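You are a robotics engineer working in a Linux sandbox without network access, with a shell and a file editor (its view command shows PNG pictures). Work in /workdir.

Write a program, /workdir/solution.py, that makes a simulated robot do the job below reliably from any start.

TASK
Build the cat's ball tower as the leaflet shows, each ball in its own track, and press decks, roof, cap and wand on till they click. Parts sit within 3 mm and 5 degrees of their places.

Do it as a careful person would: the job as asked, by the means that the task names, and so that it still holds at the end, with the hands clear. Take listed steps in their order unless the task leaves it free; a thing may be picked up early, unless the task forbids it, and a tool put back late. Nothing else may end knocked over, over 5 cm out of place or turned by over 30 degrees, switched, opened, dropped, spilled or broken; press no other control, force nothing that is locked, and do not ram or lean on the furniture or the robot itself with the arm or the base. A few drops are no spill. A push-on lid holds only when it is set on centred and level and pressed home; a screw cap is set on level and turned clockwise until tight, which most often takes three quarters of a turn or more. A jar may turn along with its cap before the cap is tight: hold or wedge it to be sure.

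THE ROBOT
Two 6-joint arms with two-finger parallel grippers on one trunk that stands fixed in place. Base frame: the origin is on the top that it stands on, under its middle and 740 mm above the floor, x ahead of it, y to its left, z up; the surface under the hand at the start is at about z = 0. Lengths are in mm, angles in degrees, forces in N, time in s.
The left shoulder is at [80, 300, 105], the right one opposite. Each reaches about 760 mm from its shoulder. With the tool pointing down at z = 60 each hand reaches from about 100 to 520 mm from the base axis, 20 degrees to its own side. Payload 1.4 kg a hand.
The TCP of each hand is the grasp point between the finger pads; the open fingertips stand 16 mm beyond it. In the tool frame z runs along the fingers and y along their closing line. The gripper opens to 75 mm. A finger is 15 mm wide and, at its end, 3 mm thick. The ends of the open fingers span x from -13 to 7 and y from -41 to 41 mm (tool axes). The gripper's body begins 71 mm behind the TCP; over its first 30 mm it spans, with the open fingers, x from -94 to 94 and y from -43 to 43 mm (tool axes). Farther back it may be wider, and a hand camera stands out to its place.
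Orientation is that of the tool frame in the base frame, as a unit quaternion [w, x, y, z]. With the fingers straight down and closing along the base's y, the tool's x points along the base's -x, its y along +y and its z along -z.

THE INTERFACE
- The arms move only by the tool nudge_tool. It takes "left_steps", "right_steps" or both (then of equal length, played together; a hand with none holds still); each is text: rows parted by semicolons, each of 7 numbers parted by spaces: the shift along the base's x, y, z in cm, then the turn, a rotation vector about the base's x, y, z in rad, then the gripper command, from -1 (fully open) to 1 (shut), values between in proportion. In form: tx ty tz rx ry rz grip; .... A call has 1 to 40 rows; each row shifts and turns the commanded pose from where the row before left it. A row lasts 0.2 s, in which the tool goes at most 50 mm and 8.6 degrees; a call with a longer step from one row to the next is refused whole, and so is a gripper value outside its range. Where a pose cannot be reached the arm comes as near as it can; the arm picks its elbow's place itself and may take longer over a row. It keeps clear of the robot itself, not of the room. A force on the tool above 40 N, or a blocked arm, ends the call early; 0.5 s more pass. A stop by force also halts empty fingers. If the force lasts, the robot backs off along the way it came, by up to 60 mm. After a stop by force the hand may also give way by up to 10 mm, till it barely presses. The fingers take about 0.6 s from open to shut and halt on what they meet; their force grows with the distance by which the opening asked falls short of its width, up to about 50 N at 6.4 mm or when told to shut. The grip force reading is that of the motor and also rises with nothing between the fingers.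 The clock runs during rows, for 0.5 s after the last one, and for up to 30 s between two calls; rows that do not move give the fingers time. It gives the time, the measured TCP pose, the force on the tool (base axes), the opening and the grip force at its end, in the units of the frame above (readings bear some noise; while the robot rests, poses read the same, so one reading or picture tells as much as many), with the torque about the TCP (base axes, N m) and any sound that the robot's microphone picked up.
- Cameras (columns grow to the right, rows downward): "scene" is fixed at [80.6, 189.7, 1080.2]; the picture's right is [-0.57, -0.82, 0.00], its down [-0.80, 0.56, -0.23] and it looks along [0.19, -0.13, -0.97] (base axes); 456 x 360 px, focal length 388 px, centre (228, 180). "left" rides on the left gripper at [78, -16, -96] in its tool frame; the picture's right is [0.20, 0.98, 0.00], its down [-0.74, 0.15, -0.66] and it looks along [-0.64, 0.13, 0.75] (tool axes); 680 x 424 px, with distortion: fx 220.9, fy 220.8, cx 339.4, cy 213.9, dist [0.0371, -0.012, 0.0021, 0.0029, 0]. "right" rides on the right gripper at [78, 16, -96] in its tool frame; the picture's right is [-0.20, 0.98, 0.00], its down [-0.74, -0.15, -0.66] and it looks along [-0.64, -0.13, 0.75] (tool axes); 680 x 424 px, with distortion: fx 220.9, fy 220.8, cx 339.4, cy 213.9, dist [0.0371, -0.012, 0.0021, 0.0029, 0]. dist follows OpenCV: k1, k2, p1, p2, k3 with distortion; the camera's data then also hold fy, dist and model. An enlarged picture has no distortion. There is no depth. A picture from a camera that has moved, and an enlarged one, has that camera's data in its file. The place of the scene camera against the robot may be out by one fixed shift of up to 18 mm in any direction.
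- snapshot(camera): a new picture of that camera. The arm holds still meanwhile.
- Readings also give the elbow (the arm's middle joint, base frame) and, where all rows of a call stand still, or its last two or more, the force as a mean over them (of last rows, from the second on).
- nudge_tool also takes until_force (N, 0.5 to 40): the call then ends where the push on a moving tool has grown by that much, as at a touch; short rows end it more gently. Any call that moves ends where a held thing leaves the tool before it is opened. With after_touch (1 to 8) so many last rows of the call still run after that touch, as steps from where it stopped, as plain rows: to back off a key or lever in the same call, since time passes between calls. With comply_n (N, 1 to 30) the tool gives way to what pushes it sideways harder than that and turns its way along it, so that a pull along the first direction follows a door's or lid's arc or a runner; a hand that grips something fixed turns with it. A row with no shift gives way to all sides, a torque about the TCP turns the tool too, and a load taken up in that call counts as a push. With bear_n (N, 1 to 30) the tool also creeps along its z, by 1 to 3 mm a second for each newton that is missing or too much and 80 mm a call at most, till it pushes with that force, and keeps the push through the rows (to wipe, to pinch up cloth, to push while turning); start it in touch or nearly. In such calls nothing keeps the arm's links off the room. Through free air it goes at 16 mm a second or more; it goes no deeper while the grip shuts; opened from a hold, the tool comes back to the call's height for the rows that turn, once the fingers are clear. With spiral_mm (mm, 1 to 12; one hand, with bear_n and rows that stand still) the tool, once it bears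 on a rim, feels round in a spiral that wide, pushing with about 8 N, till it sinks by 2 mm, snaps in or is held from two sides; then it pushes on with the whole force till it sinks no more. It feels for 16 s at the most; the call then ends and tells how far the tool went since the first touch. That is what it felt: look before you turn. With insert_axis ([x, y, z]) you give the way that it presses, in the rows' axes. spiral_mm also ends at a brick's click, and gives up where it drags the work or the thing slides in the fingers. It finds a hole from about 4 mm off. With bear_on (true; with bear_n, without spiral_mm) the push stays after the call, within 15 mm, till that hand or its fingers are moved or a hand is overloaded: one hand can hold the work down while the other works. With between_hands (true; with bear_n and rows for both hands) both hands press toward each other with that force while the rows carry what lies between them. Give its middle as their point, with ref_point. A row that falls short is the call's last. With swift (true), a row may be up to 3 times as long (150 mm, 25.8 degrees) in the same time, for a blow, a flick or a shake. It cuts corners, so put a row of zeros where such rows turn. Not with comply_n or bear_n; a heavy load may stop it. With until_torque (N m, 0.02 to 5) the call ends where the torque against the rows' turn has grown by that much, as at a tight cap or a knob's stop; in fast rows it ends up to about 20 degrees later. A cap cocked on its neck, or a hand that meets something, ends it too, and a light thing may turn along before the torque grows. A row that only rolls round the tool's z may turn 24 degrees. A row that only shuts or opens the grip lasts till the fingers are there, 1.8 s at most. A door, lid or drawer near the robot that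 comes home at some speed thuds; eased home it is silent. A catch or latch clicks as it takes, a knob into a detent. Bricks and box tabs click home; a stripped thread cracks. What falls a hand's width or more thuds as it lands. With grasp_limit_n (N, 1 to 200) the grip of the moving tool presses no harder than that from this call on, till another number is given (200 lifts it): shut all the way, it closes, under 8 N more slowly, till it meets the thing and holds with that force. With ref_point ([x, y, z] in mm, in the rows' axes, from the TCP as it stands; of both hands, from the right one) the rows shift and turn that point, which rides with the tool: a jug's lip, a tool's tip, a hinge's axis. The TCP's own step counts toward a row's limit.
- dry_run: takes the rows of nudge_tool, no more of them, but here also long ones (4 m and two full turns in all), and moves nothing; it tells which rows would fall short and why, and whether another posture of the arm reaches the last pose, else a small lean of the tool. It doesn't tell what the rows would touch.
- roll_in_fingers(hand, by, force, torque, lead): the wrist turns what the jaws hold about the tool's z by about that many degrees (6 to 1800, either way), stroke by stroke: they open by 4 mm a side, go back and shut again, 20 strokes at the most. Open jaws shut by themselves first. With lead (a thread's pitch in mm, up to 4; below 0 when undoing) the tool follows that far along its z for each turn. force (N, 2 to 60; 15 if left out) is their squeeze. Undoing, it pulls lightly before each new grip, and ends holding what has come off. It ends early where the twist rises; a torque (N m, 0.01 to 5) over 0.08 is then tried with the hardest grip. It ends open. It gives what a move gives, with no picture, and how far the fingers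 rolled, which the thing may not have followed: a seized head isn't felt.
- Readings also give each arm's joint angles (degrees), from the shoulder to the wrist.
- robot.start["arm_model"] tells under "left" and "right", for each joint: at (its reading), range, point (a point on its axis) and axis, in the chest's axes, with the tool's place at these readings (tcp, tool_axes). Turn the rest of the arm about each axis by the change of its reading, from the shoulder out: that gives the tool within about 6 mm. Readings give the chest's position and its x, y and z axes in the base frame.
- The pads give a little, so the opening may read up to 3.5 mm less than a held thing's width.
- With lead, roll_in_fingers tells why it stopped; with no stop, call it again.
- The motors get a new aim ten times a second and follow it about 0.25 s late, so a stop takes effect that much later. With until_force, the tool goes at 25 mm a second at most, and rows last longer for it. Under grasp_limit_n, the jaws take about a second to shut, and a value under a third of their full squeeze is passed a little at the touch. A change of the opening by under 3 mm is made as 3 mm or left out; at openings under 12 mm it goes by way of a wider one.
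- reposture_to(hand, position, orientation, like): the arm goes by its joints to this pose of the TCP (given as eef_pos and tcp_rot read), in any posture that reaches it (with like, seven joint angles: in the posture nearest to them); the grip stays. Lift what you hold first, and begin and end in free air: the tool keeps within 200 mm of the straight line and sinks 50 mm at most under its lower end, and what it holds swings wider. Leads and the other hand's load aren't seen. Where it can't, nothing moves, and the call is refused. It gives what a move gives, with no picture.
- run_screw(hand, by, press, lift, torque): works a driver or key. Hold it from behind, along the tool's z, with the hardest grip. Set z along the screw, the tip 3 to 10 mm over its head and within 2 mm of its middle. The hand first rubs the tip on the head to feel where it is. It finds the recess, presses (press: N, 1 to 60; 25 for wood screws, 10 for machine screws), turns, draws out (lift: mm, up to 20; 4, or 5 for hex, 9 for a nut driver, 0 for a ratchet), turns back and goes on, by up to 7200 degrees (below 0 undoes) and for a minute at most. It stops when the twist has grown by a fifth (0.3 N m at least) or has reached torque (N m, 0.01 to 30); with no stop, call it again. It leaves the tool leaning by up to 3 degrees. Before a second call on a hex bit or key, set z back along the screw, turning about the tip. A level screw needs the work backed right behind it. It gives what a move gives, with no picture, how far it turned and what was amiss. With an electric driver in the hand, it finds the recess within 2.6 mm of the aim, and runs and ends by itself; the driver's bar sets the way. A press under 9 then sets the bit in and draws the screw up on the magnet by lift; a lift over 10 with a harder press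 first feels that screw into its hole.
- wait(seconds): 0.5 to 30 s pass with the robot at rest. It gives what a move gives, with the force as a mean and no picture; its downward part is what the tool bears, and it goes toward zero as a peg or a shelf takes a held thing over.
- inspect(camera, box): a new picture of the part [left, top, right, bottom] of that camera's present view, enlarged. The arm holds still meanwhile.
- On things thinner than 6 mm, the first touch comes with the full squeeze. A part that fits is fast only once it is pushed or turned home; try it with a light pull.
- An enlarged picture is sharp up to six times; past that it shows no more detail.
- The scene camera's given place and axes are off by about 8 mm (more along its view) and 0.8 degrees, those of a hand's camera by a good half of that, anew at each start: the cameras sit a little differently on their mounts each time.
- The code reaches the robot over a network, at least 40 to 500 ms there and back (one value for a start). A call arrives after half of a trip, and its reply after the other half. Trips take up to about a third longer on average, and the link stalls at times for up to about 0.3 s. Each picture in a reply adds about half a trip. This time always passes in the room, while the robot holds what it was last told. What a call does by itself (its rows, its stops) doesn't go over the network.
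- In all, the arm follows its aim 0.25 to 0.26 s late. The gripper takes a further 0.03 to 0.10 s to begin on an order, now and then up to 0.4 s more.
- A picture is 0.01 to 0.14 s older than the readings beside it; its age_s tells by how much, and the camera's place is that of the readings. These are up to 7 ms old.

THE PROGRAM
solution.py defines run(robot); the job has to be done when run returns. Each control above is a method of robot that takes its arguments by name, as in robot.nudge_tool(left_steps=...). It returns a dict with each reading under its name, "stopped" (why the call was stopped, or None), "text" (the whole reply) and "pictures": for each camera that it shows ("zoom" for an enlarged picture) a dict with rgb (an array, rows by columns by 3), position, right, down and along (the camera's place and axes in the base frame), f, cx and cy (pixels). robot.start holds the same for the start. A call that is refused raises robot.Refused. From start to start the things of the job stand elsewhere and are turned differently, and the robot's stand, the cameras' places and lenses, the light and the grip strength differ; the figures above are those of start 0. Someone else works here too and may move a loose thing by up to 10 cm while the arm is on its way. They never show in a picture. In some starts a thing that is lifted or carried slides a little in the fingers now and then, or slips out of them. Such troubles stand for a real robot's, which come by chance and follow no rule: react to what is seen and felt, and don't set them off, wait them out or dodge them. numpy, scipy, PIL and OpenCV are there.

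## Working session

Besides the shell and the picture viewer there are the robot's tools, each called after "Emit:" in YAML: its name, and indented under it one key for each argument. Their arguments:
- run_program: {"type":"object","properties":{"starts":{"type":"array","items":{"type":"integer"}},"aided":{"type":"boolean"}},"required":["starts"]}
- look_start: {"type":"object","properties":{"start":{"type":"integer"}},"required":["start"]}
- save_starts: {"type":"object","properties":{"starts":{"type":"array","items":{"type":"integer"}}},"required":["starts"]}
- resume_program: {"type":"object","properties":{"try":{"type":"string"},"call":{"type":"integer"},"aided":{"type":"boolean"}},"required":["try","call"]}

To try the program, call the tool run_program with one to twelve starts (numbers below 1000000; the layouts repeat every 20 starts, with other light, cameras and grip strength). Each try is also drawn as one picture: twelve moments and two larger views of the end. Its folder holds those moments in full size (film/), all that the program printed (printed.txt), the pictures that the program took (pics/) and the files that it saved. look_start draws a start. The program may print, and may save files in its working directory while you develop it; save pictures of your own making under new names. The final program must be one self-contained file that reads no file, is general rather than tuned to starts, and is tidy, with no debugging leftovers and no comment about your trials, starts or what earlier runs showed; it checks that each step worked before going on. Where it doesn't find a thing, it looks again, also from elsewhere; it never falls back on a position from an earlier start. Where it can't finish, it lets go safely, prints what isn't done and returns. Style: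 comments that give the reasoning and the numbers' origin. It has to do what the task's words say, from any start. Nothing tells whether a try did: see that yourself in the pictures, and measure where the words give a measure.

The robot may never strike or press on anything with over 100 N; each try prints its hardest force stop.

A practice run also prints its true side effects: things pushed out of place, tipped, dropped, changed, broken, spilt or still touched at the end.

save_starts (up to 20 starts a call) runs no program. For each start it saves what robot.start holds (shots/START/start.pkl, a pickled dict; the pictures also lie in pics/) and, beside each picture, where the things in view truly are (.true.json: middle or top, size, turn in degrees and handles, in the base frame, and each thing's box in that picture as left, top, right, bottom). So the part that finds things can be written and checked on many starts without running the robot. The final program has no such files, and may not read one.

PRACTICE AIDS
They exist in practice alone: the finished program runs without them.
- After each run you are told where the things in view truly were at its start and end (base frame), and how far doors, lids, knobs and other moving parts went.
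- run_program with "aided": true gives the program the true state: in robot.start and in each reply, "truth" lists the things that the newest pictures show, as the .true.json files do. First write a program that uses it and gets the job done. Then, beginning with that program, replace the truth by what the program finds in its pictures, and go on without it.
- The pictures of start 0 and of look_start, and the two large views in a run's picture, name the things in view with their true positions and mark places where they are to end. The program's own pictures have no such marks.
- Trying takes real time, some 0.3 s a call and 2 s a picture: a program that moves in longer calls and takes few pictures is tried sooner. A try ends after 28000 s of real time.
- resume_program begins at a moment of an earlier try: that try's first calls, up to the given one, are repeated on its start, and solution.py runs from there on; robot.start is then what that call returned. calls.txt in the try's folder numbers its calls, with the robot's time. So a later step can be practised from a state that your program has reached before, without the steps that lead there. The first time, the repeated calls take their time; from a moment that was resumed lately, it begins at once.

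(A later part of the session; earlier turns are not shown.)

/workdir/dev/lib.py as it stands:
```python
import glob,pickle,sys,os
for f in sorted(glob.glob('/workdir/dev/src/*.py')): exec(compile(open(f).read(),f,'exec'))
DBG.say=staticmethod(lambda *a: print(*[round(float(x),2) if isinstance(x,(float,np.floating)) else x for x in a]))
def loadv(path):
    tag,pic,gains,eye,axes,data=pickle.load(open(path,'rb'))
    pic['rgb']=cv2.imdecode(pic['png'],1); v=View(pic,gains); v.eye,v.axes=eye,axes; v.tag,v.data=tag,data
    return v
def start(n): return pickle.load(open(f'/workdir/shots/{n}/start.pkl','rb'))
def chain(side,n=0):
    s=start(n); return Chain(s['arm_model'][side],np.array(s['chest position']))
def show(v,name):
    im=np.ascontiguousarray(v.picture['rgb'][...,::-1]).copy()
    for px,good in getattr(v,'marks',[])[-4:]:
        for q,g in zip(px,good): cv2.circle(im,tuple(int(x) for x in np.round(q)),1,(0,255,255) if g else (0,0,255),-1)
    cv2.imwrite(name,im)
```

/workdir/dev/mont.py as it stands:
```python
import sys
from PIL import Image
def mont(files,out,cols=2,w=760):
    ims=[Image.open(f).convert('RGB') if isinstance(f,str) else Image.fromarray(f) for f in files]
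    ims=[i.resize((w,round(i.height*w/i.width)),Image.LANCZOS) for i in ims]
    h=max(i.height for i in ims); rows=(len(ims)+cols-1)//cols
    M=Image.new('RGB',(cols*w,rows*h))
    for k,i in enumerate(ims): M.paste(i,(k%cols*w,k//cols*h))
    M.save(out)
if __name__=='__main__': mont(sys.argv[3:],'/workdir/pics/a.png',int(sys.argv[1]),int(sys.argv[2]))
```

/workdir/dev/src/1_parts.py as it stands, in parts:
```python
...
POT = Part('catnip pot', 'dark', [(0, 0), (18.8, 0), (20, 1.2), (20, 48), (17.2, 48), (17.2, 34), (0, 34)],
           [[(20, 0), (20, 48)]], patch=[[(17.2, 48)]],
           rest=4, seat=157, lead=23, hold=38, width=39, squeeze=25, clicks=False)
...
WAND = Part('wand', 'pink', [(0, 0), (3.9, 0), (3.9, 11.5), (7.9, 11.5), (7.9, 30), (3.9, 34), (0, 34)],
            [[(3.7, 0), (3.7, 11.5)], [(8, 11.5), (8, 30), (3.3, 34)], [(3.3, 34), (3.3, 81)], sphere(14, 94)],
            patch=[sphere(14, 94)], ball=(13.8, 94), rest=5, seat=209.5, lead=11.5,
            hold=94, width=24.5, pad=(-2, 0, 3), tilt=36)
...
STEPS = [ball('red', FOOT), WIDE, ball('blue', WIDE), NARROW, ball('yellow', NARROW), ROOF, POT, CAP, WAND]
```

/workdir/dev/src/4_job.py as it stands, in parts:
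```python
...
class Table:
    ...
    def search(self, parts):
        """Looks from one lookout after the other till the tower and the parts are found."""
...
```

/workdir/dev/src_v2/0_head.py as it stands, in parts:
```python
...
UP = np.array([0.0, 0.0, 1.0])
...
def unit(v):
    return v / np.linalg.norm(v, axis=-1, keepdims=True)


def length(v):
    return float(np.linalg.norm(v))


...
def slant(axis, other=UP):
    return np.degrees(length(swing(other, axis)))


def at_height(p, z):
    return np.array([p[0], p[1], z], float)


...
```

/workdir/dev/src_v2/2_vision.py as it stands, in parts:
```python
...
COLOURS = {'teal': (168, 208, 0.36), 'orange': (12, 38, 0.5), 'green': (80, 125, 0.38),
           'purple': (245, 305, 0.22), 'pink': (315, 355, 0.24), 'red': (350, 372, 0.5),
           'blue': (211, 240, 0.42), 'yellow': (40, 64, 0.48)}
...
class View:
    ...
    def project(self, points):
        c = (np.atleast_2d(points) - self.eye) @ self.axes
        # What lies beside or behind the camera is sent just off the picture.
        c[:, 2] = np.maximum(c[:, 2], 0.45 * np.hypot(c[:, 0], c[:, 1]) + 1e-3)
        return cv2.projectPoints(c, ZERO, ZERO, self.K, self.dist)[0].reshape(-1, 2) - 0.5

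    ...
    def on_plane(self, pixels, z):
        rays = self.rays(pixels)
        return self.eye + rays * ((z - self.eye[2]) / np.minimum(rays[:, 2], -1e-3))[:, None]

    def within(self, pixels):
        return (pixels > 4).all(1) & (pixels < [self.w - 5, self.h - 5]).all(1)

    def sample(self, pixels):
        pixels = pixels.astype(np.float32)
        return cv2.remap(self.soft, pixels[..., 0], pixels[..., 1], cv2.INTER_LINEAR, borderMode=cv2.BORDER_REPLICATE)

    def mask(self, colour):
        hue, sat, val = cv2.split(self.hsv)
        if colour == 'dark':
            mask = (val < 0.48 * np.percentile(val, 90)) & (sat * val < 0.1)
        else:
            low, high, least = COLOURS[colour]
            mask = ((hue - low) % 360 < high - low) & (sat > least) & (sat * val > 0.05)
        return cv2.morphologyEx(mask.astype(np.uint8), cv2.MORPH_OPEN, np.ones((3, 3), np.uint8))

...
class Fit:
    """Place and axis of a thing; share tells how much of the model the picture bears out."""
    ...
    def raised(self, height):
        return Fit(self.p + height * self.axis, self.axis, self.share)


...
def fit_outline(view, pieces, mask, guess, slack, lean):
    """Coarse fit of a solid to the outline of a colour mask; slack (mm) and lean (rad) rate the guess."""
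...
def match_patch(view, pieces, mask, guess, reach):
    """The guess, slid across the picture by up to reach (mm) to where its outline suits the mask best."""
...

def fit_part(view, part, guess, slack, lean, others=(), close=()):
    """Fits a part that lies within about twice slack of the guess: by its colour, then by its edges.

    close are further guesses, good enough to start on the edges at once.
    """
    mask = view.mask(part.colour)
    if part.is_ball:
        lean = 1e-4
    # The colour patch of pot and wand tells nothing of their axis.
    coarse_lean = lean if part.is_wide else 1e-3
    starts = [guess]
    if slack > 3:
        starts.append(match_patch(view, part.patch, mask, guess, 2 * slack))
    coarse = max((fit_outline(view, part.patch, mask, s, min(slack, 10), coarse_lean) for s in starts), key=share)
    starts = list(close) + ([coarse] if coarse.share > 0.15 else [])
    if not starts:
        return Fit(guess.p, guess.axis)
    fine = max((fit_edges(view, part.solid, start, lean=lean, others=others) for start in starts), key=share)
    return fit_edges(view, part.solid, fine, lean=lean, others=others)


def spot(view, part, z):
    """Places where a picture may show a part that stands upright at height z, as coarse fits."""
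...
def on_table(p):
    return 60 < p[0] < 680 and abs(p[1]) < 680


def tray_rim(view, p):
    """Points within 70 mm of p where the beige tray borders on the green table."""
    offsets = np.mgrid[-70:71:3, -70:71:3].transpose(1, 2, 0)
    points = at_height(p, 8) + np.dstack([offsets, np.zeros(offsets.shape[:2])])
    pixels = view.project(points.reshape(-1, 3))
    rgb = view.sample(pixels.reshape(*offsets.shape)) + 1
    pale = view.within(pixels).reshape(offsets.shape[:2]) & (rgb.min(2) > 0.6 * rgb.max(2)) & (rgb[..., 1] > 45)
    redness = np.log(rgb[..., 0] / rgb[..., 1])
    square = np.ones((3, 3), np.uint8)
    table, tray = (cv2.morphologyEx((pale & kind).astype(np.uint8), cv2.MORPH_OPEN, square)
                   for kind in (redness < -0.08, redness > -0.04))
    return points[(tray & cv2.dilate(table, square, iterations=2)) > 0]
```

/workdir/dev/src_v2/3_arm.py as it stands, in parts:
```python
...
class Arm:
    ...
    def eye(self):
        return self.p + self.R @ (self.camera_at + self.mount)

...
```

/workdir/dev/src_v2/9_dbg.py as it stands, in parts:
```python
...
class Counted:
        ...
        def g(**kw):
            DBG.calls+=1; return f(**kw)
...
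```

View /workdir/pics/a.png

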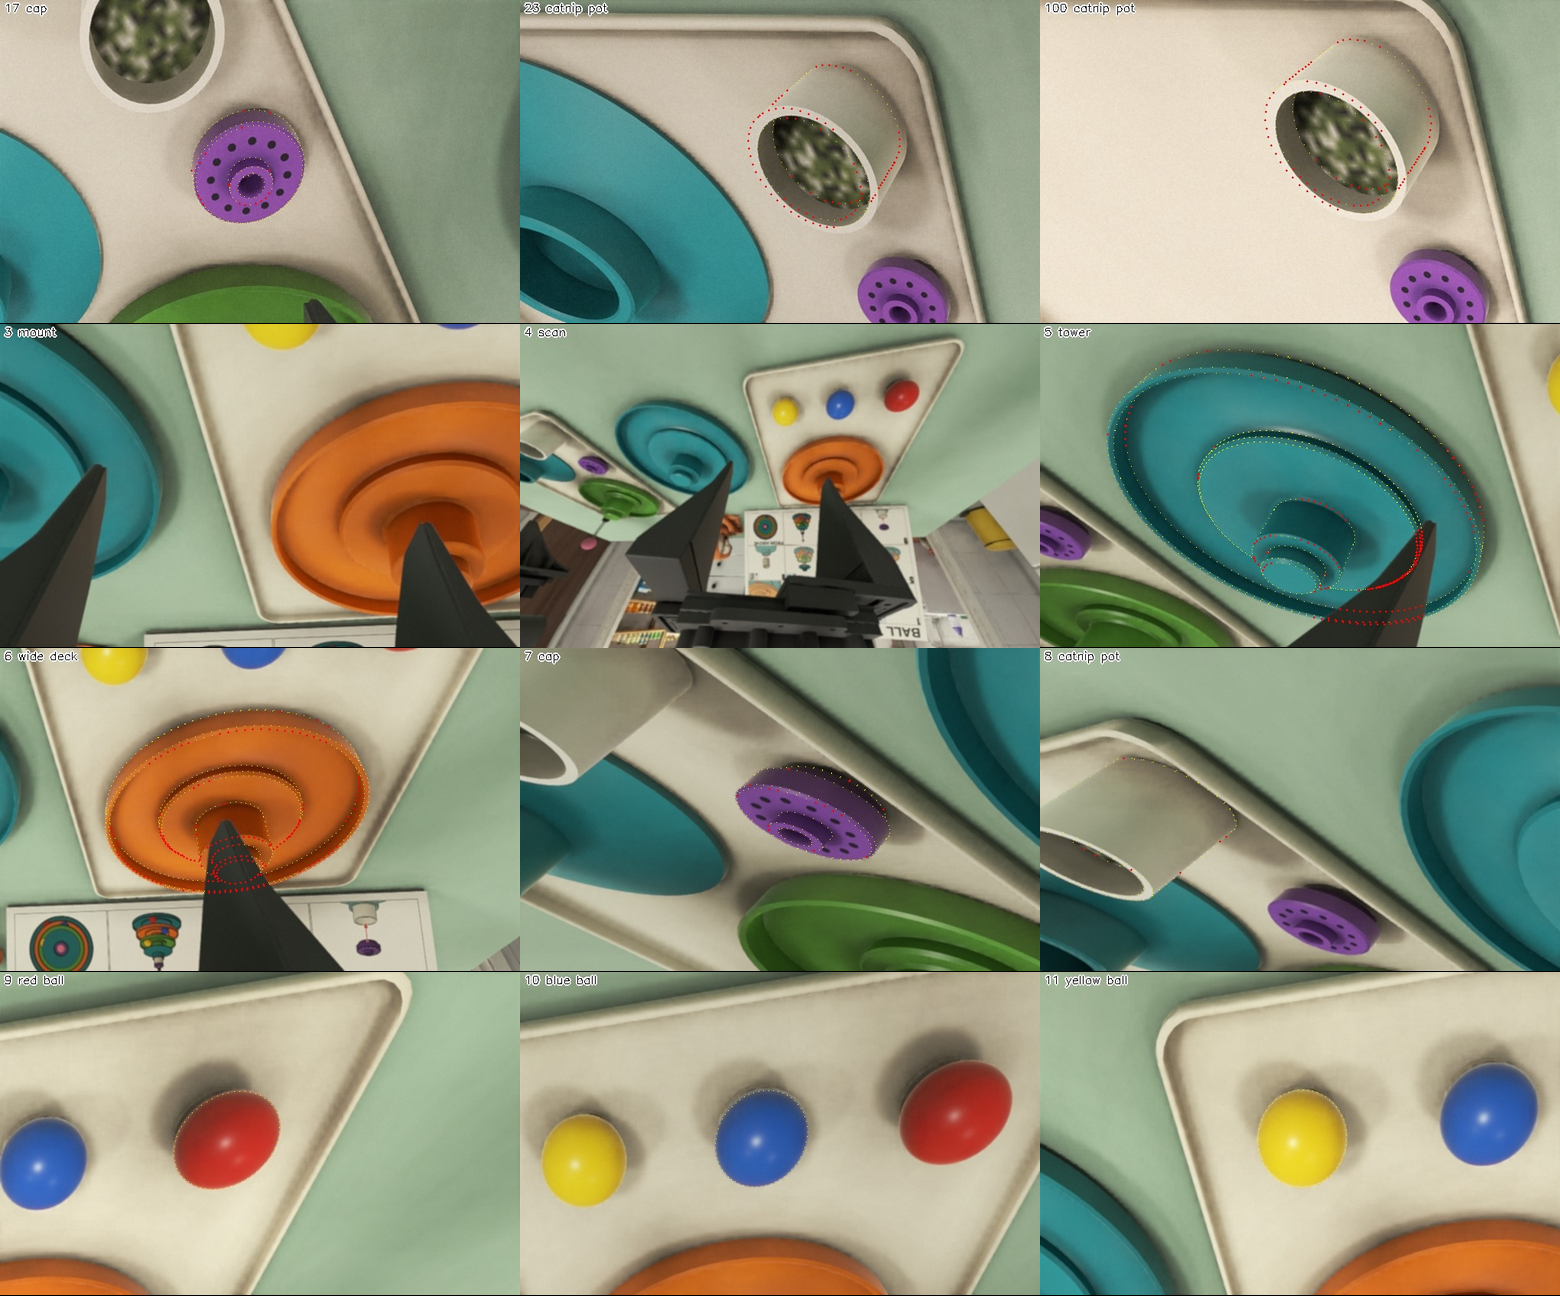

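```bash
cd /workdir && cat > /tmp/a.py <<'E'
exec(open('/workdir/dev/lib.py').read())
ims=[]
for run,part,true in (('018_start4',WAND,[545,-304,99]),('018_start15',POT,[211,-115,52])):
    k=0
    for f in sorted(glob.glob(f'runs/{run}/v/*.pkl'))[:30]:
        v=loadv(f)
        if v.tag!='scan': continue
        px=v.project(np.array(true,float))[0]
        if not v.within(px[None])[0] or (part is WAND and v.eye[1]>0): continue
        m=v.mask(part.colour); im=np.ascontiguousarray(v.picture['rgb'][...,::-1]).copy()
        cv2.drawContours(im,cv2.findContours(m,cv2.RETR_LIST,cv2.CHAIN_APPROX_NONE)[0],-1,(255,0,255),1)
        cv2.circle(im,tuple(int(x) for x in px),30,(0,0,255),1); k+=1
        if k<=3: cv2.imwrite(f'/tmp/m{len(ims)}.png',im); ims.append(f); print(f,v.hsv[int(px[1]),int(px[0])],[(s.p,s.share) for s in spot(v,part,part.rest)])
E
python3 /tmp/a.py; python3 dev/mont.py 3 560 /tmp/m?.png
```

```text
runs/018_start4/v/013.pkl [122.3   0.1   0.6] []
runs/018_start4/v/017.pkl [84.5  0.1  0.1] []
runs/018_start15/v/017.pkl [102.9   0.1   0.2] [(array([ 419.3, -222.2,    4. ]), np.float64(0.28110235995381294))]
runs/018_start15/v/018.pkl [67.5  0.2  0.4] [(array([287.9, 101.8,   4. ]), np.float64(0.7792351978923329)), (array([ 418.8, -291.6,    4. ]), np.float64(0.3194787257896094))]
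```

View /workdir/pics/a.png

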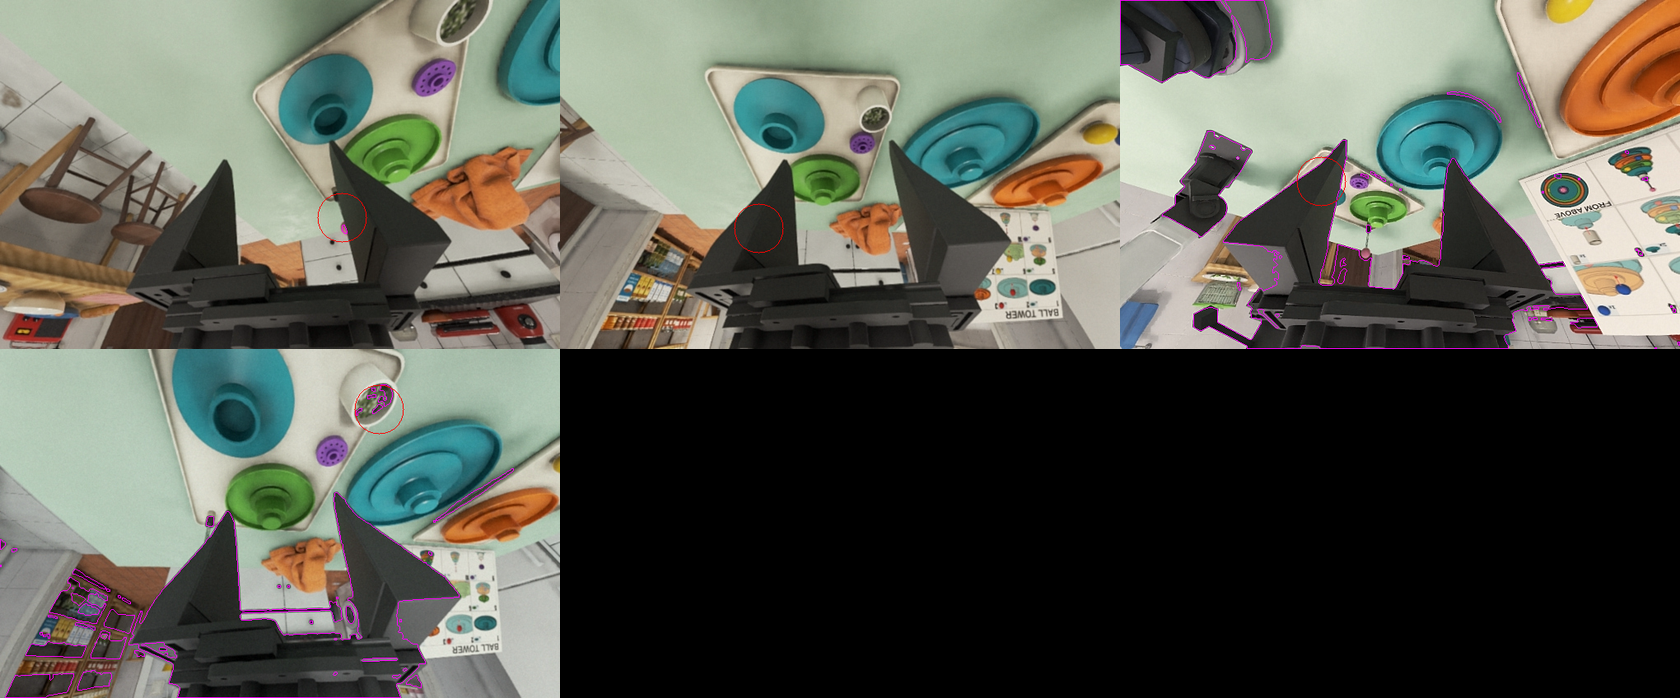

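```bash
cd /workdir && sed -n 214,225p runs/018_start8/log.txt | cut -c1-170; grep -n "scan right catnip" runs/018_start8/log.txt | cut -c1-170; echo; sed -n 267,281p runs/018_start18/log.txt | cut -c1-170; echo; awk '/===== cap/,/SNAP/' runs/018_start11/log.txt | grep -v "^gauge" | sed -n 16,42p | cut -c1-150
```

```text
tower left [ 0.9  1.  -1.5] 0.02 0.92 TRUE [379.0, 62.0] 0.0 tilt 0 [v78]
     . 394.3 r 24 [ 272.9 -139.8  116.9] e [-2.5  0.7  2.5] [ 0.3 -0.2  0.6] F [-0.1 -0.6 -0.6] w 74.5 
see right catnip pot [ 270.9 -136.8    6.4] [-3.   4.2  2.4] 0.82 0.92 TRUE [272.0, -137.0] 4.0 tilt 0 [v79]
grasp catnip pot tilt 39 offset 0 room 19.15 114
     . 398.6 r 12 [ 267.4 -140.3  113.6] e [-0.8 -0.8  0.4] [-0.2  0.6  0.2] F [ 0.7 -0.7  0.4] w 74.5 
see right catnip pot [ 271.2 -134.9    3.6] [ 0.3  1.9 -0.4] 0.74 0.96 TRUE [272.0, -137.0] 4.0 tilt 0 [v80]
     . 402.6 r 11 [ 267.4 -136.7   86.1] e [-1.  1. -0.] [-0.1  0.3  0.1] F [ 1.4 -0.4  0.7] w 74.5 
see right catnip pot [ 270.6 -135.4    4. ] [-0.6 -0.5 -0. ] 0.7 0.92 TRUE [272.0, -137.0] 4.0 tilt 0 [v81]
     . 404.7 r 2 [ 267.5 -136.9   86.2] e [-0.9  0.8 -0. ] [-0.1  0.3  0.1] F [0.2 0.3 0.5] w 64.7 
     . 407.8 r 11 [ 266.6 -139.6   47.2] e [-1.1 -0.4 -1.1] [-0.3  0.7 -0. ] F [0.4 0.8 0.2] w 64.7 
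     . 411.9 r 2 [ 266.6 -139.4   47.3] e [-1.1 -0.3 -1. ] [-0.1  0.6 -0. ] F [ 0.1 -0.6  0.1] w 0.0 
TROUBLE the fingers missed the catnip pot
233:scan right catnip pot [ 277.5 -206.2    4. ] 0.88 -> [ 278.6 -205.2    3. ] 0.3 0.92 TRUE [282.0, -205.0] 4.0 tilt 0 [v86]

grasp cap tilt 29 offset -40 room 14.95 91
     . 405.4 r 18 [ 322.7 -378.    94.1] e [ 0.3  1.5 -0.4] [0.6 0.6 0.6] F [-0.7 -1.1 -0.2] w 75.0 
see right cap [ 324.4 -379.3    2.6] [-0.7  3.2 -1.4] 1.42 0.92 TRUE [327.0, -384.0] 4.0 tilt 0 [v100]
     . 408.3 r 11 [ 323.4 -375.4   67. ] e [ 1.7  0.9 -0.5] [ 0.3  0.2 -0.1] F [-0.1 -0.4  0.7] w 75.0 
see right cap [ 324.6 -380.3    3.5] [ 0.1 -1.  -0.5] 0.94 0.91 TRUE [327.0, -384.0] 4.0 tilt 0 [v101]
     . 410.2 r 2 [ 323.5 -374.9   67.5] e [ 1.8  1.4 -0.5] [ 0.4  0.1 -0.1] F [ 0.6 -1.   0.6] w 57.9 
     . 413.0 r 11 [ 322.6 -376.1   28.5] e [ 1.5  1.7 -1.1] [ 0.6  0.2 -0.1] F [-0.7 -0.6 -0.1] w 57.9 
     . 414.4 r 2 [ 322.6 -376.    28.6] e [ 1.5  1.8 -1. ] [ 0.6  0.2 -0.1] F [ 1.1 -0.4 -0.2] w 0.0 
TROUBLE the fingers missed the cap
     . 415.5 r 2 [ 322.6 -376.    28.6] e [ 1.5  1.8 -1. ] [ 0.6  0.2 -0.1] F [-0.4 -0.6 -0.4] w 20.0 
     . 418.1 r 10 [ 322.5 -376.1   73.1] e [ 1.5  1.4 -1.4] [0.5 0.2 0. ] F [ 0.9  0.3 -0.1] w 20.0 
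     . 419.5 r 2 [ 322.5 -376.    73. ] e [ 1.5  1.5 -1.5] [0.5 0.2 0. ] F [-0.3  0.2 -1.3] w 74.6 
     . 424.8 l 23 [262.4 225.8 163.2] e [-0.7 -1.2 -2. ] [-0.2  0.3  0.2] F [ 0.5 -0.5  0.9] w 75.0 
     . 430.3 r 24 [ 272.5 -339.9  167.4] e [ 2.  -0.8  2.2] [-0.7 -0.2 -0.5] F [ 0.  -0.7  0.8] w 74.6 
scan right cap [ 424.3 -376.     4. ] 0.83 -> [ 422.6 -375.2    4.5] 0.47 0.86 TRUE [422.0, -382.0] 4.0 tilt 0 [v104]

     . 417.6 r 10 [ 338.9 -257.8   71.9] e [-2.4  0.9 -2. ] [ 0.3  0.7 -0.2] F [-0.6  0.  -1.5] w 39.5 
load cap [-2.1 -0.2  0.8] [ 2.   1.  -1.1] pad [-1.6  0.5  9.6] 0.89 TRUE [340.0, -248.0] 45.0 tilt 1 [v109]
     . 426.5 r 40 [349.3 -69.1 265.7] e [-1.9 -1.   1.7] [-0.  -0.   0.5] F [-2.2 -2.  -2.2] w 39.5 
load cap [-0.1 -0.   0.3] [-0.   0.1  0. ] pad [-1.7  0.5  9.9] 0.91 TRUE [358.0, -67.0] 236.0 tilt 1 [v110]
tower right [-0.2 -1.5  4.3] 0.18 0.9 TRUE [359.0, -66.0] 0.0 tilt 0 [v111]
   sight right cap [-0.   0.1 37.6] [-0.4 -0.2] 0.9 0.95 surprise [ 0.4  0.3 -0.3] TRUE [358.0, -66.0] 236.0 tilt 1 TRUE [359.0, -66.0] 0.0 tilt 0 [v1
     . 431.0 r 11 [343.1 -73.5 244.3] e [-2.3 -0.2  0.7] [-0.   0.3 -0.1] F [-3.7 -2.9 -4.3] w 39.5 
   sight right cap [-6.8 -4.9 21. ] [-0.6  0.4] 0.91 0.92 surprise [-0.4 -0.3  0.2] TRUE [352.0, -71.0] 219.0 tilt 1 TRUE [359.0, -66.0] 0.0 tilt 0 [v
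     . 434.5 r 11 [348.1 -69.1 235.8] e [-2.   0.9  1.5] [ 0.1  0.2 -0. ] F [-2.2 -2.1 -3.1] w 39.5 
   sight right cap [-1.9 -0.2 12.1] [-0.1 -0.1] 0.9 0.94 surprise [-0.1 -0.   0. ] TRUE [357.0, -66.0] 210.0 tilt 0 TRUE [359.0, -66.0] 0.0 tilt 0 [v1
     . 438.3 r 12 [348.2 -71.6 236.1] e [-2.2 -0.8  1.8] [-0.1  0.3 -0.1] F [ 0.2 -1.2 -0.1] w 39.5 
   sight right cap [-1.6 -3.  12.6] [-0.1  0.2] 0.91 0.94 surprise [ 0. -0.  0.] TRUE [357.0, -69.0] 210.0 tilt 1 TRUE [359.0, -66.0] 0.0 tilt 0 [v115
     . 442.0 r 12 [350.  -70.1 234.4] e [-0.3 -0.8  0.6] [-0.   0.2 -0.2] F [ 0.4 -1.6 -0.4] w 39.5 
   sight right cap [ 0.5 -1.1 10.7] [0.2 0. ] 0.9 0.92 surprise [ 0.1  0.2 -0.1] TRUE [359.0, -68.0] 209.0 tilt 0 TRUE [359.0, -66.0] 0.0 tilt 0 [v116
     . 445.7 r 12 [346.2 -69.9 236.3] e [-2.4 -0.6  1.4] [-0.   0.2 -0.1] F [ 0.  -0.9  0.6] w 39.5 
   sight right cap [-3.7 -1.2 12.7] [-0.1 -0.3] 0.88 0.94 surprise [-0.  -0.1 -0. ] TRUE [355.0, -67.0] 211.0 tilt 0 TRUE [359.0, -66.0] 0.0 tilt 0 [v
     . 449.4 r 12 [347.8 -70.3 232.7] e [-2.5 -0.9 -1.6] [-0.4  0.8 -0.2] F [ 0.2  0.8 -1.1] w 39.5 
   sight right cap [-2.1 -1.5  8.9] [-0.3  0.8] 0.91 0.94 surprise [ 0.1  0.1 -0. ] TRUE [357.0, -68.0] 206.0 tilt 1 TRUE [359.0, -66.0] 0.0 tilt 0 [v
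     . 453.1 r 12 [349.  -69.6 237.6] e [-1.5 -0.3  0.8] [ 0.   0.2 -0.2] F [-1.9 -1.9 -3.6] w 39.5 
   sight right cap [-0.5 -1.  14. ] [ 0.2 -0.5] 0.9 0.92 surprise [-0.2 -0.2  0.1] TRUE [358.0, -67.0] 212.0 tilt 0 TRUE [359.0, -66.0] 0.0 tilt 0 [v1
     . 456.8 r 12 [347.8 -69.8 236.7] e [-2.  -0.5  1.5] [-0.1  0.3 -0.2] F [ 0.4 -1.2 -0.7] w 39.5 
   sight right cap [-1.9 -0.9 13. ] [0.  0.1] 0.9 0.93 surprise [ 0.1  0.1 -0. ] TRUE [357.0, -67.0] 211.0 tilt 1 TRUE [359.0, -66.0] 0.0 tilt 0 [v120
     . 459.0 r 5 [350.5 -67.4 226.3] e [-3.7 -1.3  6.3] [ 0.4 -0.3 -0.2] F [-1.4 -1.   0.3] w 39.5 
     . 460.6 r 5 [350.1 -68.  225.1] e [-1.5  0.4  2.7] [ 0.1  0.1 -0.2] F [0.7 0.5 1.2] w 39.5 
   sight right cap [0.8 1.  1.3] [ 0.  -0.1] 0.92 0.94 surprise [ 0.1  0.  -0. ] TRUE [359.0, -66.0] 200.0 tilt 0 TRUE [359.0, -66.0] 0.0 tilt 0 [v121
     . 463.8 r 10 [348.6 -70.3 221.4] e [27.7 24.1 51.2] [ 10.1 -11.9  -0.1] F [ 1.2  0.  16.5] w 39.5 
     . 465.0 r 3 [347.8 -70.6 219.7] e [35.8 31.4 60. ] [ 12.6 -14.9  -0. ] F [-0.8 -0.8 18. ] w 39.5 
```

```bash
cd /workdir && cat > /tmp/p.py <<'E'
import re,glob,numpy as np
S=[]
for f in glob.glob('runs/01[678]_start*/log.txt'):
    cur=[];prev=''
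    for l in open(f):
        if l.startswith('====='):
            if len(cur)>1: S.append(np.array(cur))
            cur=[]
        m=re.match(r'\s+\. \S+ \w (\d+) \[.*?\] e \[(.*?)\] \[(.*?)\]',l)
        if m and prev.startswith('gauge') and int(m[1])>=10 and int(m[1])<=14: cur.append(np.array(m[2].split(),float))
        prev=l
    if len(cur)>1: S.append(np.array(cur))
print(len(S))
for k in (1,2,3,4):
  out=[]
  for name in ('last','ema.8','ema.5','mean','median','median1'):
    E=[]
    for s in S:
        if len(s)<=k: continue
        h=s[:k]
        if name=='last': p=h[-1]
        elif name.startswith('ema'):
            p=h[0]
            for x in h[1:]: p=p+float(name[3:])*(x-p)
        elif name=='mean': p=h.mean(0)
        elif name=='median': p=np.median(h,0)
        else: p=np.median(h[1:] if k>1 else h,0)
        E.append(np.linalg.norm((s[k]-p)[:2]))
    out.append(f'{name} {np.mean(E):.2f}/{np.mean(np.array(E)<.8):.2f}')
  print(k,len(E),*out)
E
python3 /tmp/p.py
python3 - <<'E'
f='/workdir/dev/src/2_vision.py'; s=open(f).read()
def rep(a,b):
    global s
    assert s.count(a)==1,a
    s=s.replace(a,b)
rep('''        hue, sat, val = cv2.split(self.hsv)
        if colour == 'dark':
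            mask = (val < 0.48 * np.percentile(val, 90)) & (sat * val < 0.1)
        else:
            low, high, least = COLOURS[colour]
            mask = ((hue - low) % 360 < high - low) & (sat > least) & (sat * val > 0.05)
''','''        hue, sat, val = cv2.split(self.hsv)
        low, high, least = COLOURS[colour]
        mask = ((hue - low) % 360 < high - low) & (sat > least) & (sat * val > 0.05)
''')
rep('''    def mask(self, colour):''','''    def plan(self, middle, reach, step):
        """The level square round middle as if seen from above: its points, colours, and which are in view."""
        offsets = np.mgrid[-reach:reach:step, -reach:reach:step, :1].transpose(1, 2, 3, 0)[:, :, 0]
        pixels = self.project((middle + offsets).reshape(-1, 3))
        shape = offsets.shape[:2]
        return middle + offsets, self.sample(pixels.reshape(*shape, 2)) + 1, self.within(pixels).reshape(shape)

    def mask(self, colour):''')
rep('''    offsets = np.mgrid[-70:71:3, -70:71:3].transpose(1, 2, 0)
    points = at_height(p, 8) + np.dstack([offsets, np.zeros(offsets.shape[:2])])
    pixels = view.project(points.reshape(-1, 3))
    rgb = view.sample(pixels.reshape(*offsets.shape)) + 1
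    pale = view.within(pixels).reshape(offsets.shape[:2]) & (rgb.min(2) > 0.6 * rgb.max(2)) & (rgb[..., 1] > 45)
''','''    points, rgb, seen = view.plan(at_height(p, 8), 70, 3)
    pale = seen & (rgb.min(2) > 0.6 * rgb.max(2)) & (rgb[..., 1] > 45)
''')
rep('''def fit_part(view''','''def spot_pot(view, guess, reach, step):
    """Coarse fits of the pot near a guess. White on a pale tray, it has no colour of its own,
    but from any side its rim is a pale ring round a darker inside."""
    points, rgb, seen = view.plan(guess.raised(POT.top).p, reach + 25, step)
    pale = np.log(rgb.min(2)) * seen
    light = np.log(cv2.blur(rgb.max(2), (3, 3)))

    def at(image, offset):
        shift = np.c_[np.eye(2), -offset[1::-1] / step]
        return cv2.warpAffine(image.astype(np.float32), shift, image.shape[::-1], borderMode=cv2.BORDER_REPLICATE)
    # An error of 15 mm in the camera's height changes the ring's size by 8 %. The rim is at least
    # 30 % lighter than the inside; more does not count, so that the ring has to be whole.
    scales = np.array([0.92, 1, 1.08])
    scores = np.array([np.mean([np.clip(at(pale, 18.6 * scale * way) - at(light, 14.5 * scale * way), -0.3, 0.3) / 0.3
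                                for way in map(heading, range(0, 360, 20))], 0) for scale in scales])
    scores = np.array([cv2.blur(score, (3, 3)) for score in scores])
    best = scores.max(0)
    peaks = np.argwhere((best > 0.2) & (best == cv2.dilate(best, np.ones((int(20 / step),) * 2, np.uint8))))
    fits = [Fit(view.eye + (points[i, j] - view.eye) / scales[scores[:, i, j].argmax()], guess.axis, best[i, j]) for i, j in peaks]
    return sorted((fit.raised(-POT.top) for fit in fits), key=share, reverse=True)[:3]


def fit_part(view''')
rep('''    mask = view.mask(part.colour)
    if part.is_ball:
        lean = 1e-4
    # The colour patch of pot and wand tells nothing of their axis.
    coarse_lean = lean if part.is_wide else 1e-3
    starts = [guess]
    if slack > 3:
        starts.append(match_patch(view, part.patch, mask, guess, 2 * slack))
    coarse = max((fit_outline(view, part.patch, mask, s, min(slack, 10), coarse_lean) for s in starts), key=share)
    starts = list(close) + ([coarse] if coarse.share > 0.15 else [])
''','''    lean = 1e-4 if part.is_ball else lean
    if part is POT:
        coarse = spot_pot(view, guess, 2 * slack, 1)
    else:
        mask = view.mask(part.colour)
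        # Only the outline of a wide part tells its axis.
        coarse = [fit_outline(view, part.patch, mask, start, min(slack, 10), lean if part.is_wide else 1e-3)
                  for start in (guess, match_patch(view, part.patch, mask, guess, 2 * slack))]
    starts = list(close) + [fit for fit in coarse if fit.share > max(0.15, 0.8 * max(map(share, coarse)))]
''')
rep('''    mask = view.mask(part.colour)
    joined = mask if part.colour == 'dark' else cv2.morphologyEx(mask, cv2.MORPH_CLOSE, np.ones((3, 3), np.uint8))
    count, labels, stats, middles = cv2.connectedComponentsWithStats(joined)
''','''    if part is POT:
        ahead = at_height(view.eye + 200 * unit(view.axes[:, 2] * [1, 1, 0]), z)
        middles = [view.on_plane(view.project(fit.raised(POT.top).p), z + POT.top)[0] for fit in spot_pot(view, Fit(ahead, UP), 350, 1.5)]
        return [Fit(at_height(middle, z), UP, 1 - 0.1 * k) for k, middle in enumerate(middles) if on_table(middle)]
    mask = cv2.morphologyEx(view.mask(part.colour), cv2.MORPH_CLOSE, np.ones((3, 3), np.uint8))
    _, labels, stats, middles = cv2.connectedComponentsWithStats(mask)
''')
open(f,'w').write(s)
E
cat > dev/pottest.py <<'E'
exec(open('/workdir/dev/lib.py').read())
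import re,time
from multiprocessing import Pool
def work(d):
    L=open(d+'/log.txt').read(); out=[]
    m=re.search(r'(?:scan|see) \w+ catnip pot .*TRUE \[(.*?)\]',L)
    if not m: return d,out
    true=np.r_[np.array(m[1].split(','),float),4]
    last=re.search(r'load catnip pot.*\[v(\d+)\]',L); last=int(last[1]) if last else 999
    for f in sorted(glob.glob(d+'/v/*.pkl'))[:min(last,105)]:
        tag=pickle.load(open(f,'rb'))[0]
        if tag=='scan':
            v=loadv(f); ahead=at_height(v.eye+200*unit(v.axes[:,2]*[1,1,0]),4); t=time.time()
            c=spot_pot(v,Fit(ahead,UP),350,1.5); px=v.project(true+48*UP)
            out.append(f"{f[-7:-4]} d{length((true-v.eye)[:2]):.0f}{'' if v.within(px)[0] else ' out'}: "+' '.join(f"{'*' if length(v.project(x.p+48*UP)-px)<35 else ''}{x.share:.2f}" for x in c))
        if tag=='catnip pot':
            v=loadv(f); g=Fit(*v.data[0]); fit=fit_part(v,POT,g,10,.06)
            out.append(f"z{'*' if length((g.p-true)[:2])<25 else ''}{fit.share:.2f}")
    return d,out
if __name__=='__main__':
    with Pool(2) as P:
        for d,out in P.map(work,sorted(glob.glob('runs/01[78]_start*'))): print(d[5:],' | '.join(out))
E
time python3 dev/pottest.py | cut -c1-420
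```

```text
97
1 97 last 0.84/0.49 ema.8 0.84/0.49 ema.5 0.84/0.49 mean 0.84/0.49 median 0.84/0.49 median1 0.84/0.49
2 36 last 0.95/0.42 ema.8 0.87/0.56 ema.5 0.83/0.42 mean 0.83/0.42 median 0.83/0.42 median1 0.95/0.42
3 16 last 0.75/0.62 ema.8 0.69/0.62 ema.5 0.71/0.69 mean 0.77/0.75 median 0.75/0.62 median1 0.83/0.50
4 5 last 1.13/0.20 ema.8 0.97/0.40 ema.5 0.79/0.40 mean 0.74/0.80 median 0.65/0.60 median1 0.66/0.80
017_start0 004 d515 out:  | z0.36 | 012 d80: *0.90 0.31 0.25 | z*0.96 | 073 d515 out: 0.38 0.23 0.20 | 074 d79: 0.33 0.29 0.27 | z*0.84 | z*0.88 | z*0.93
017_start14 004 d582 out: 0.22 | 011 d82: *0.92 0.33 0.20 | 017 d551: 0.37 0.36 0.36 | 018 d137: *0.91 0.36 0.24 | z*0.83 | 076 d581 out: 0.38 0.37 0.37 | 077 d80: *0.95 0.34 0.32 | z*0.85 | z*0.86 | z*0.93
017_start17 004 d546 out: 0.30 0.28 0.28 | z0.00 | z0.00 | z0.30 | 014 d65: *0.73 0.37 0.31 | z*0.94 | z*0.80 | z*0.83 | z*0.92
017_start2 004 d529 out: 0.23 | z0.26 | z0.38 | 013 d82: *0.85 0.29 0.25 | z*0.93 | z*0.84 | z*0.82 | z*0.92 | z*0.90
017_start3 004 d530 out: 0.25 0.23 | z0.00 | z0.24 | z0.00 | 014 d63: 0.46 0.23 0.23 | z*0.58 | 019 d486: 0.44 0.44 0.39 | 020 d92: *0.94 0.40 0.36 | z*0.82 | z*0.72 | z*0.86 | z*0.88
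017_start8 004 d401: *0.84 0.42 0.33 | z*0.98 | 013 d184 out: 0.31 0.28 0.26 | z*0.00 | 082 d402: 0.47 0.41 0.30 | z0.28 | z0.33 | 085 d184 out: 0.98 0.34 0.33 | z0.89 | z0.79 | z0.74 | z0.80 | z0.81
018_start10 004 d438 out: 0.30 0.28 0.24 | z0.00 | z0.26 | 014 d152: 0.36 0.28 0.27 | z*0.96 | z*0.97 | z*0.98 | z*0.97
018_start11 004 d500 out: 0.27 0.24 | z0.26 | z0.20 | 013 d107: *0.95 0.27 | z*0.91 | z*0.76 | 084 d499 out: 0.40 0.40 0.25 | z0.31 | z0.35 | z0.00 | 088 d109: 0.91 0.32 0.29 | z0.89 | z0.85 | z*0.92 | z*0.81
018_start12 004 d465 out: 0.34 0.24 0.24 | z0.26 | z0.00 | 014 d111 out: 0.33 0.31 0.29 | z*0.00 | 052 d466 out: 0.39 0.34 0.28 | 053 d111 out: 0.36 0.33 0.26 | z*0.90 | z*0.82 | z*0.86
018_start13 004 d521 out: 0.27 0.25 0.25 | z0.29 | z0.25 | 013 d103: *0.91 0.35 0.21 | z*0.85 | z*0.82 | z*0.72 | z*0.81
018_start15 004 d361 out: 0.39 0.32 0.25 | z0.36 | 015 d192 out: 0.34 0.25 0.21 | z0.00 | 017 d320: 0.44 0.41 0.41 | 018 d131: *0.82 0.25 0.22 | z0.00 | z0.27 | 021 d463 out: 0.56 0.38 0.33 | 022 d290 out: 0.62 0.61 0.39 | 084 d361 out: 0.37 0.33 0.32 | z0.63 | z0.51 | 088 d361 out: 0.38 0.34 0.22 | z0.00 | z0.00 | z0.00 | 092 d194 out: 0.33 0.24 0.23 | 093 d322: 0.49 0.45 0.42 | z0.00 | 095 d129: *0.84 0.32 0.22 | z
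018_start18 004 d659 out: 0.29 0.24 0.22 | z0.00 | z0.00 | 013 d126: *0.92 0.33 0.26 | z0.00 | z*0.84 | z*0.77 | z*0.85 | z*0.90
018_start4 004 d420: 0.40 0.24 0.21 | z*0.93 | 013 d179: 0.36 *0.30 | 016 d394: 0.41 0.41 0.41 | 017 d145: *0.97 | 018 d512 out: 0.42 0.33 0.31 | 019 d283 out: 0.68 0.62 0.45 | z*0.91 | z*0.94 | z*0.93 | z*0.95
018_start5 004 d469 out: 0.46 0.37 0.28 | z0.00 | z0.00 | 014 d89 out: 0.35 0.34 0.27 | 019 d428: 0.45 0.43 0.42 | 020 d49: *0.51 0.23 0.22 | z*0.98 | z*0.92 | z*0.89 | z*0.93
018_start6 004 d470 out: 0.21 0.20 | z0.00 | z0.35 | z0.00 | 015 d132: *0.89 0.34 0.33 | z*0.99 | z*0.83 | z*0.91 | z*0.93
018_start7 004 d483 out: 0.39 0.37 0.36 | z0.26 | z0.38 | z0.00 | 015 d89 out: 0.37 0.37 0.36 | z*0.00 | z*0.90 | z*0.86 | z*0.82
018_start8 004 d401: *0.85 0.42 0.33 | z*1.00 | 014 d184 out: 0.33 0.28 0.26 | z*0.93 | z*0.97 | z*0.93 | 082 d400: 0.45 0.40 0.28 | z0.36 | z0.00 | 085 d184 out: 0.45 0.33 0.32 | z0.92 | z0.69 | z0.78 | z0.88
018_start9 004 d570 out: 0.28 0.26 | z0.00 | z0.00 | z0.19 | 014 d74: *0.92 0.30 | z0.00 | 020 d536: 0.43 0.39 0.36 | 021 d125: *0.86 | z0.00 | z*0.78 | 024 d661 out: 0.60 0.59 0.51 | 025 d141 out: 0.74 0.68 0.55 | z0.32 | 088 d571 out: 0.37 0.35 0.24 | z0.00 | z0.00 | z0.00 | 092 d76: *0.93 0.32 0.28 | z0.00 | z0.00 | 095 d538: 0.44 0.42 0.42 | z0.00 | z0.00 | z0.00 | 099 d126: *0.91 0.39 | z*0.74 | z0.00 | z0.00 | 
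real	0m16.426s
user	0m27.621s
sys	0m3.198s
```

```bash
cd /workdir && cat > dev/refit.py <<'E'
exec(open('/workdir/dev/lib.py').read())
import re
from multiprocessing import Pool
P={p.name:p for p in STEPS}
def work(a):
    f,name,old,sh,kind=a
    v=loadv(f); g=Fit(*v.data[0]); part=P[name]
    fit=fit_part(v,part,g,10,.06 if kind=='scan' or part.is_wide else .03)
    return f,name,kind,sh,fit.share,fit.p-old,slant(fit.axis)
if __name__=='__main__':
    A=[]
    for d in sorted(glob.glob(f'runs/{sys.argv[1]}_start*')):
        for l in open(d+'/log.txt'):
            m=re.match(r'(see) \w+ (.*?) \[(.*?)\] \[.*?\] \S+ (\S+) .*\[v(\d+)\]',l) or re.match(r'(scan) \w+ (.*?) \[.*?-> \[(.*?)\] \S+ (\S+) .*\[v(\d+)\]',l)
            if m and re.search(sys.argv[2],m[2]) and float(m[4])>.55: A.append((f'{d}/v/{int(m[5]):03d}.pkl',m[2],np.array(m[3].split(),float),float(m[4]),m[1]))
    with Pool(2) as Q: R=Q.map(work,A)
    for name in P:
      for kind in ('scan','see'):
        s=[r[4] for r in R if r[1]==name and r[2]==kind]
        if s: print(name,kind,len(s),np.round(100*np.percentile(s,[0,5,25,50,100])))
    for r in R:
        if r[4]<r[3]-.1 or length(r[5])>6: print(r[0][5:],r[1],r[2],r[3],round(r[4],2),r[5],round(r[6],1))
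E
python3 dev/refit.py '01[78]' . | cut -c1-150
```

```text
red ball scan 18 [100. 100. 100. 100. 100.]
red ball see 56 [ 98. 100. 100. 100. 100.]
wide deck scan 18 [71. 74. 75. 80. 89.]
wide deck see 55 [74. 78. 82. 84. 90.]
blue ball scan 18 [100. 100. 100. 100. 100.]
blue ball see 62 [ 98. 100. 100. 100. 100.]
narrow deck scan 19 [70. 71. 73. 77. 92.]
narrow deck see 58 [80. 82. 85. 88. 92.]
yellow ball scan 18 [ 98. 100. 100. 100. 100.]
yellow ball see 61 [ 95.  98. 100. 100. 100.]
roof scan 20 [79. 81. 83. 85. 96.]
roof see 60 [78. 79. 86. 91. 97.]
catnip pot scan 20 [  0.   0.  84.  91. 100.]
catnip pot see 55 [71. 73. 83. 88. 98.]
cap scan 19 [48. 82. 88. 92. 97.]
cap see 51 [85. 85. 88. 90. 98.]
wand scan 16 [78. 78. 80. 91. 95.]
wand see 48 [ 88.  90.  94.  96. 100.]
017_start3/v/018.pkl catnip pot scan 0.94 0.58 [ 3.9 -0.5 -8.6] 3.3
017_start8/v/008.pkl catnip pot scan 0.97 0.98 [-1.7  6.   2.8] 0.4
018_start11/v/018.pkl wand scan 0.94 0.79 [10.9 -4.1  1.3] 8.0
018_start12/v/017.pkl catnip pot scan 0.99 0.0 [-0.8 -0.8  0.3] 0.0
018_start15/v/085.pkl catnip pot scan 0.66 0.63 [56.2 -6.8 -0.9] 3.0
018_start18/v/018.pkl catnip pot scan 0.63 0.84 [-3.1  2.9 12.1] 0.4
018_start18/v/084.pkl catnip pot see 0.62 0.77 [-2.9  1.2  9.2] 0.5
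018_start7/v/018.pkl catnip pot scan 0.98 0.0 [-0.2 -0.3 -0.1] 0.0
```

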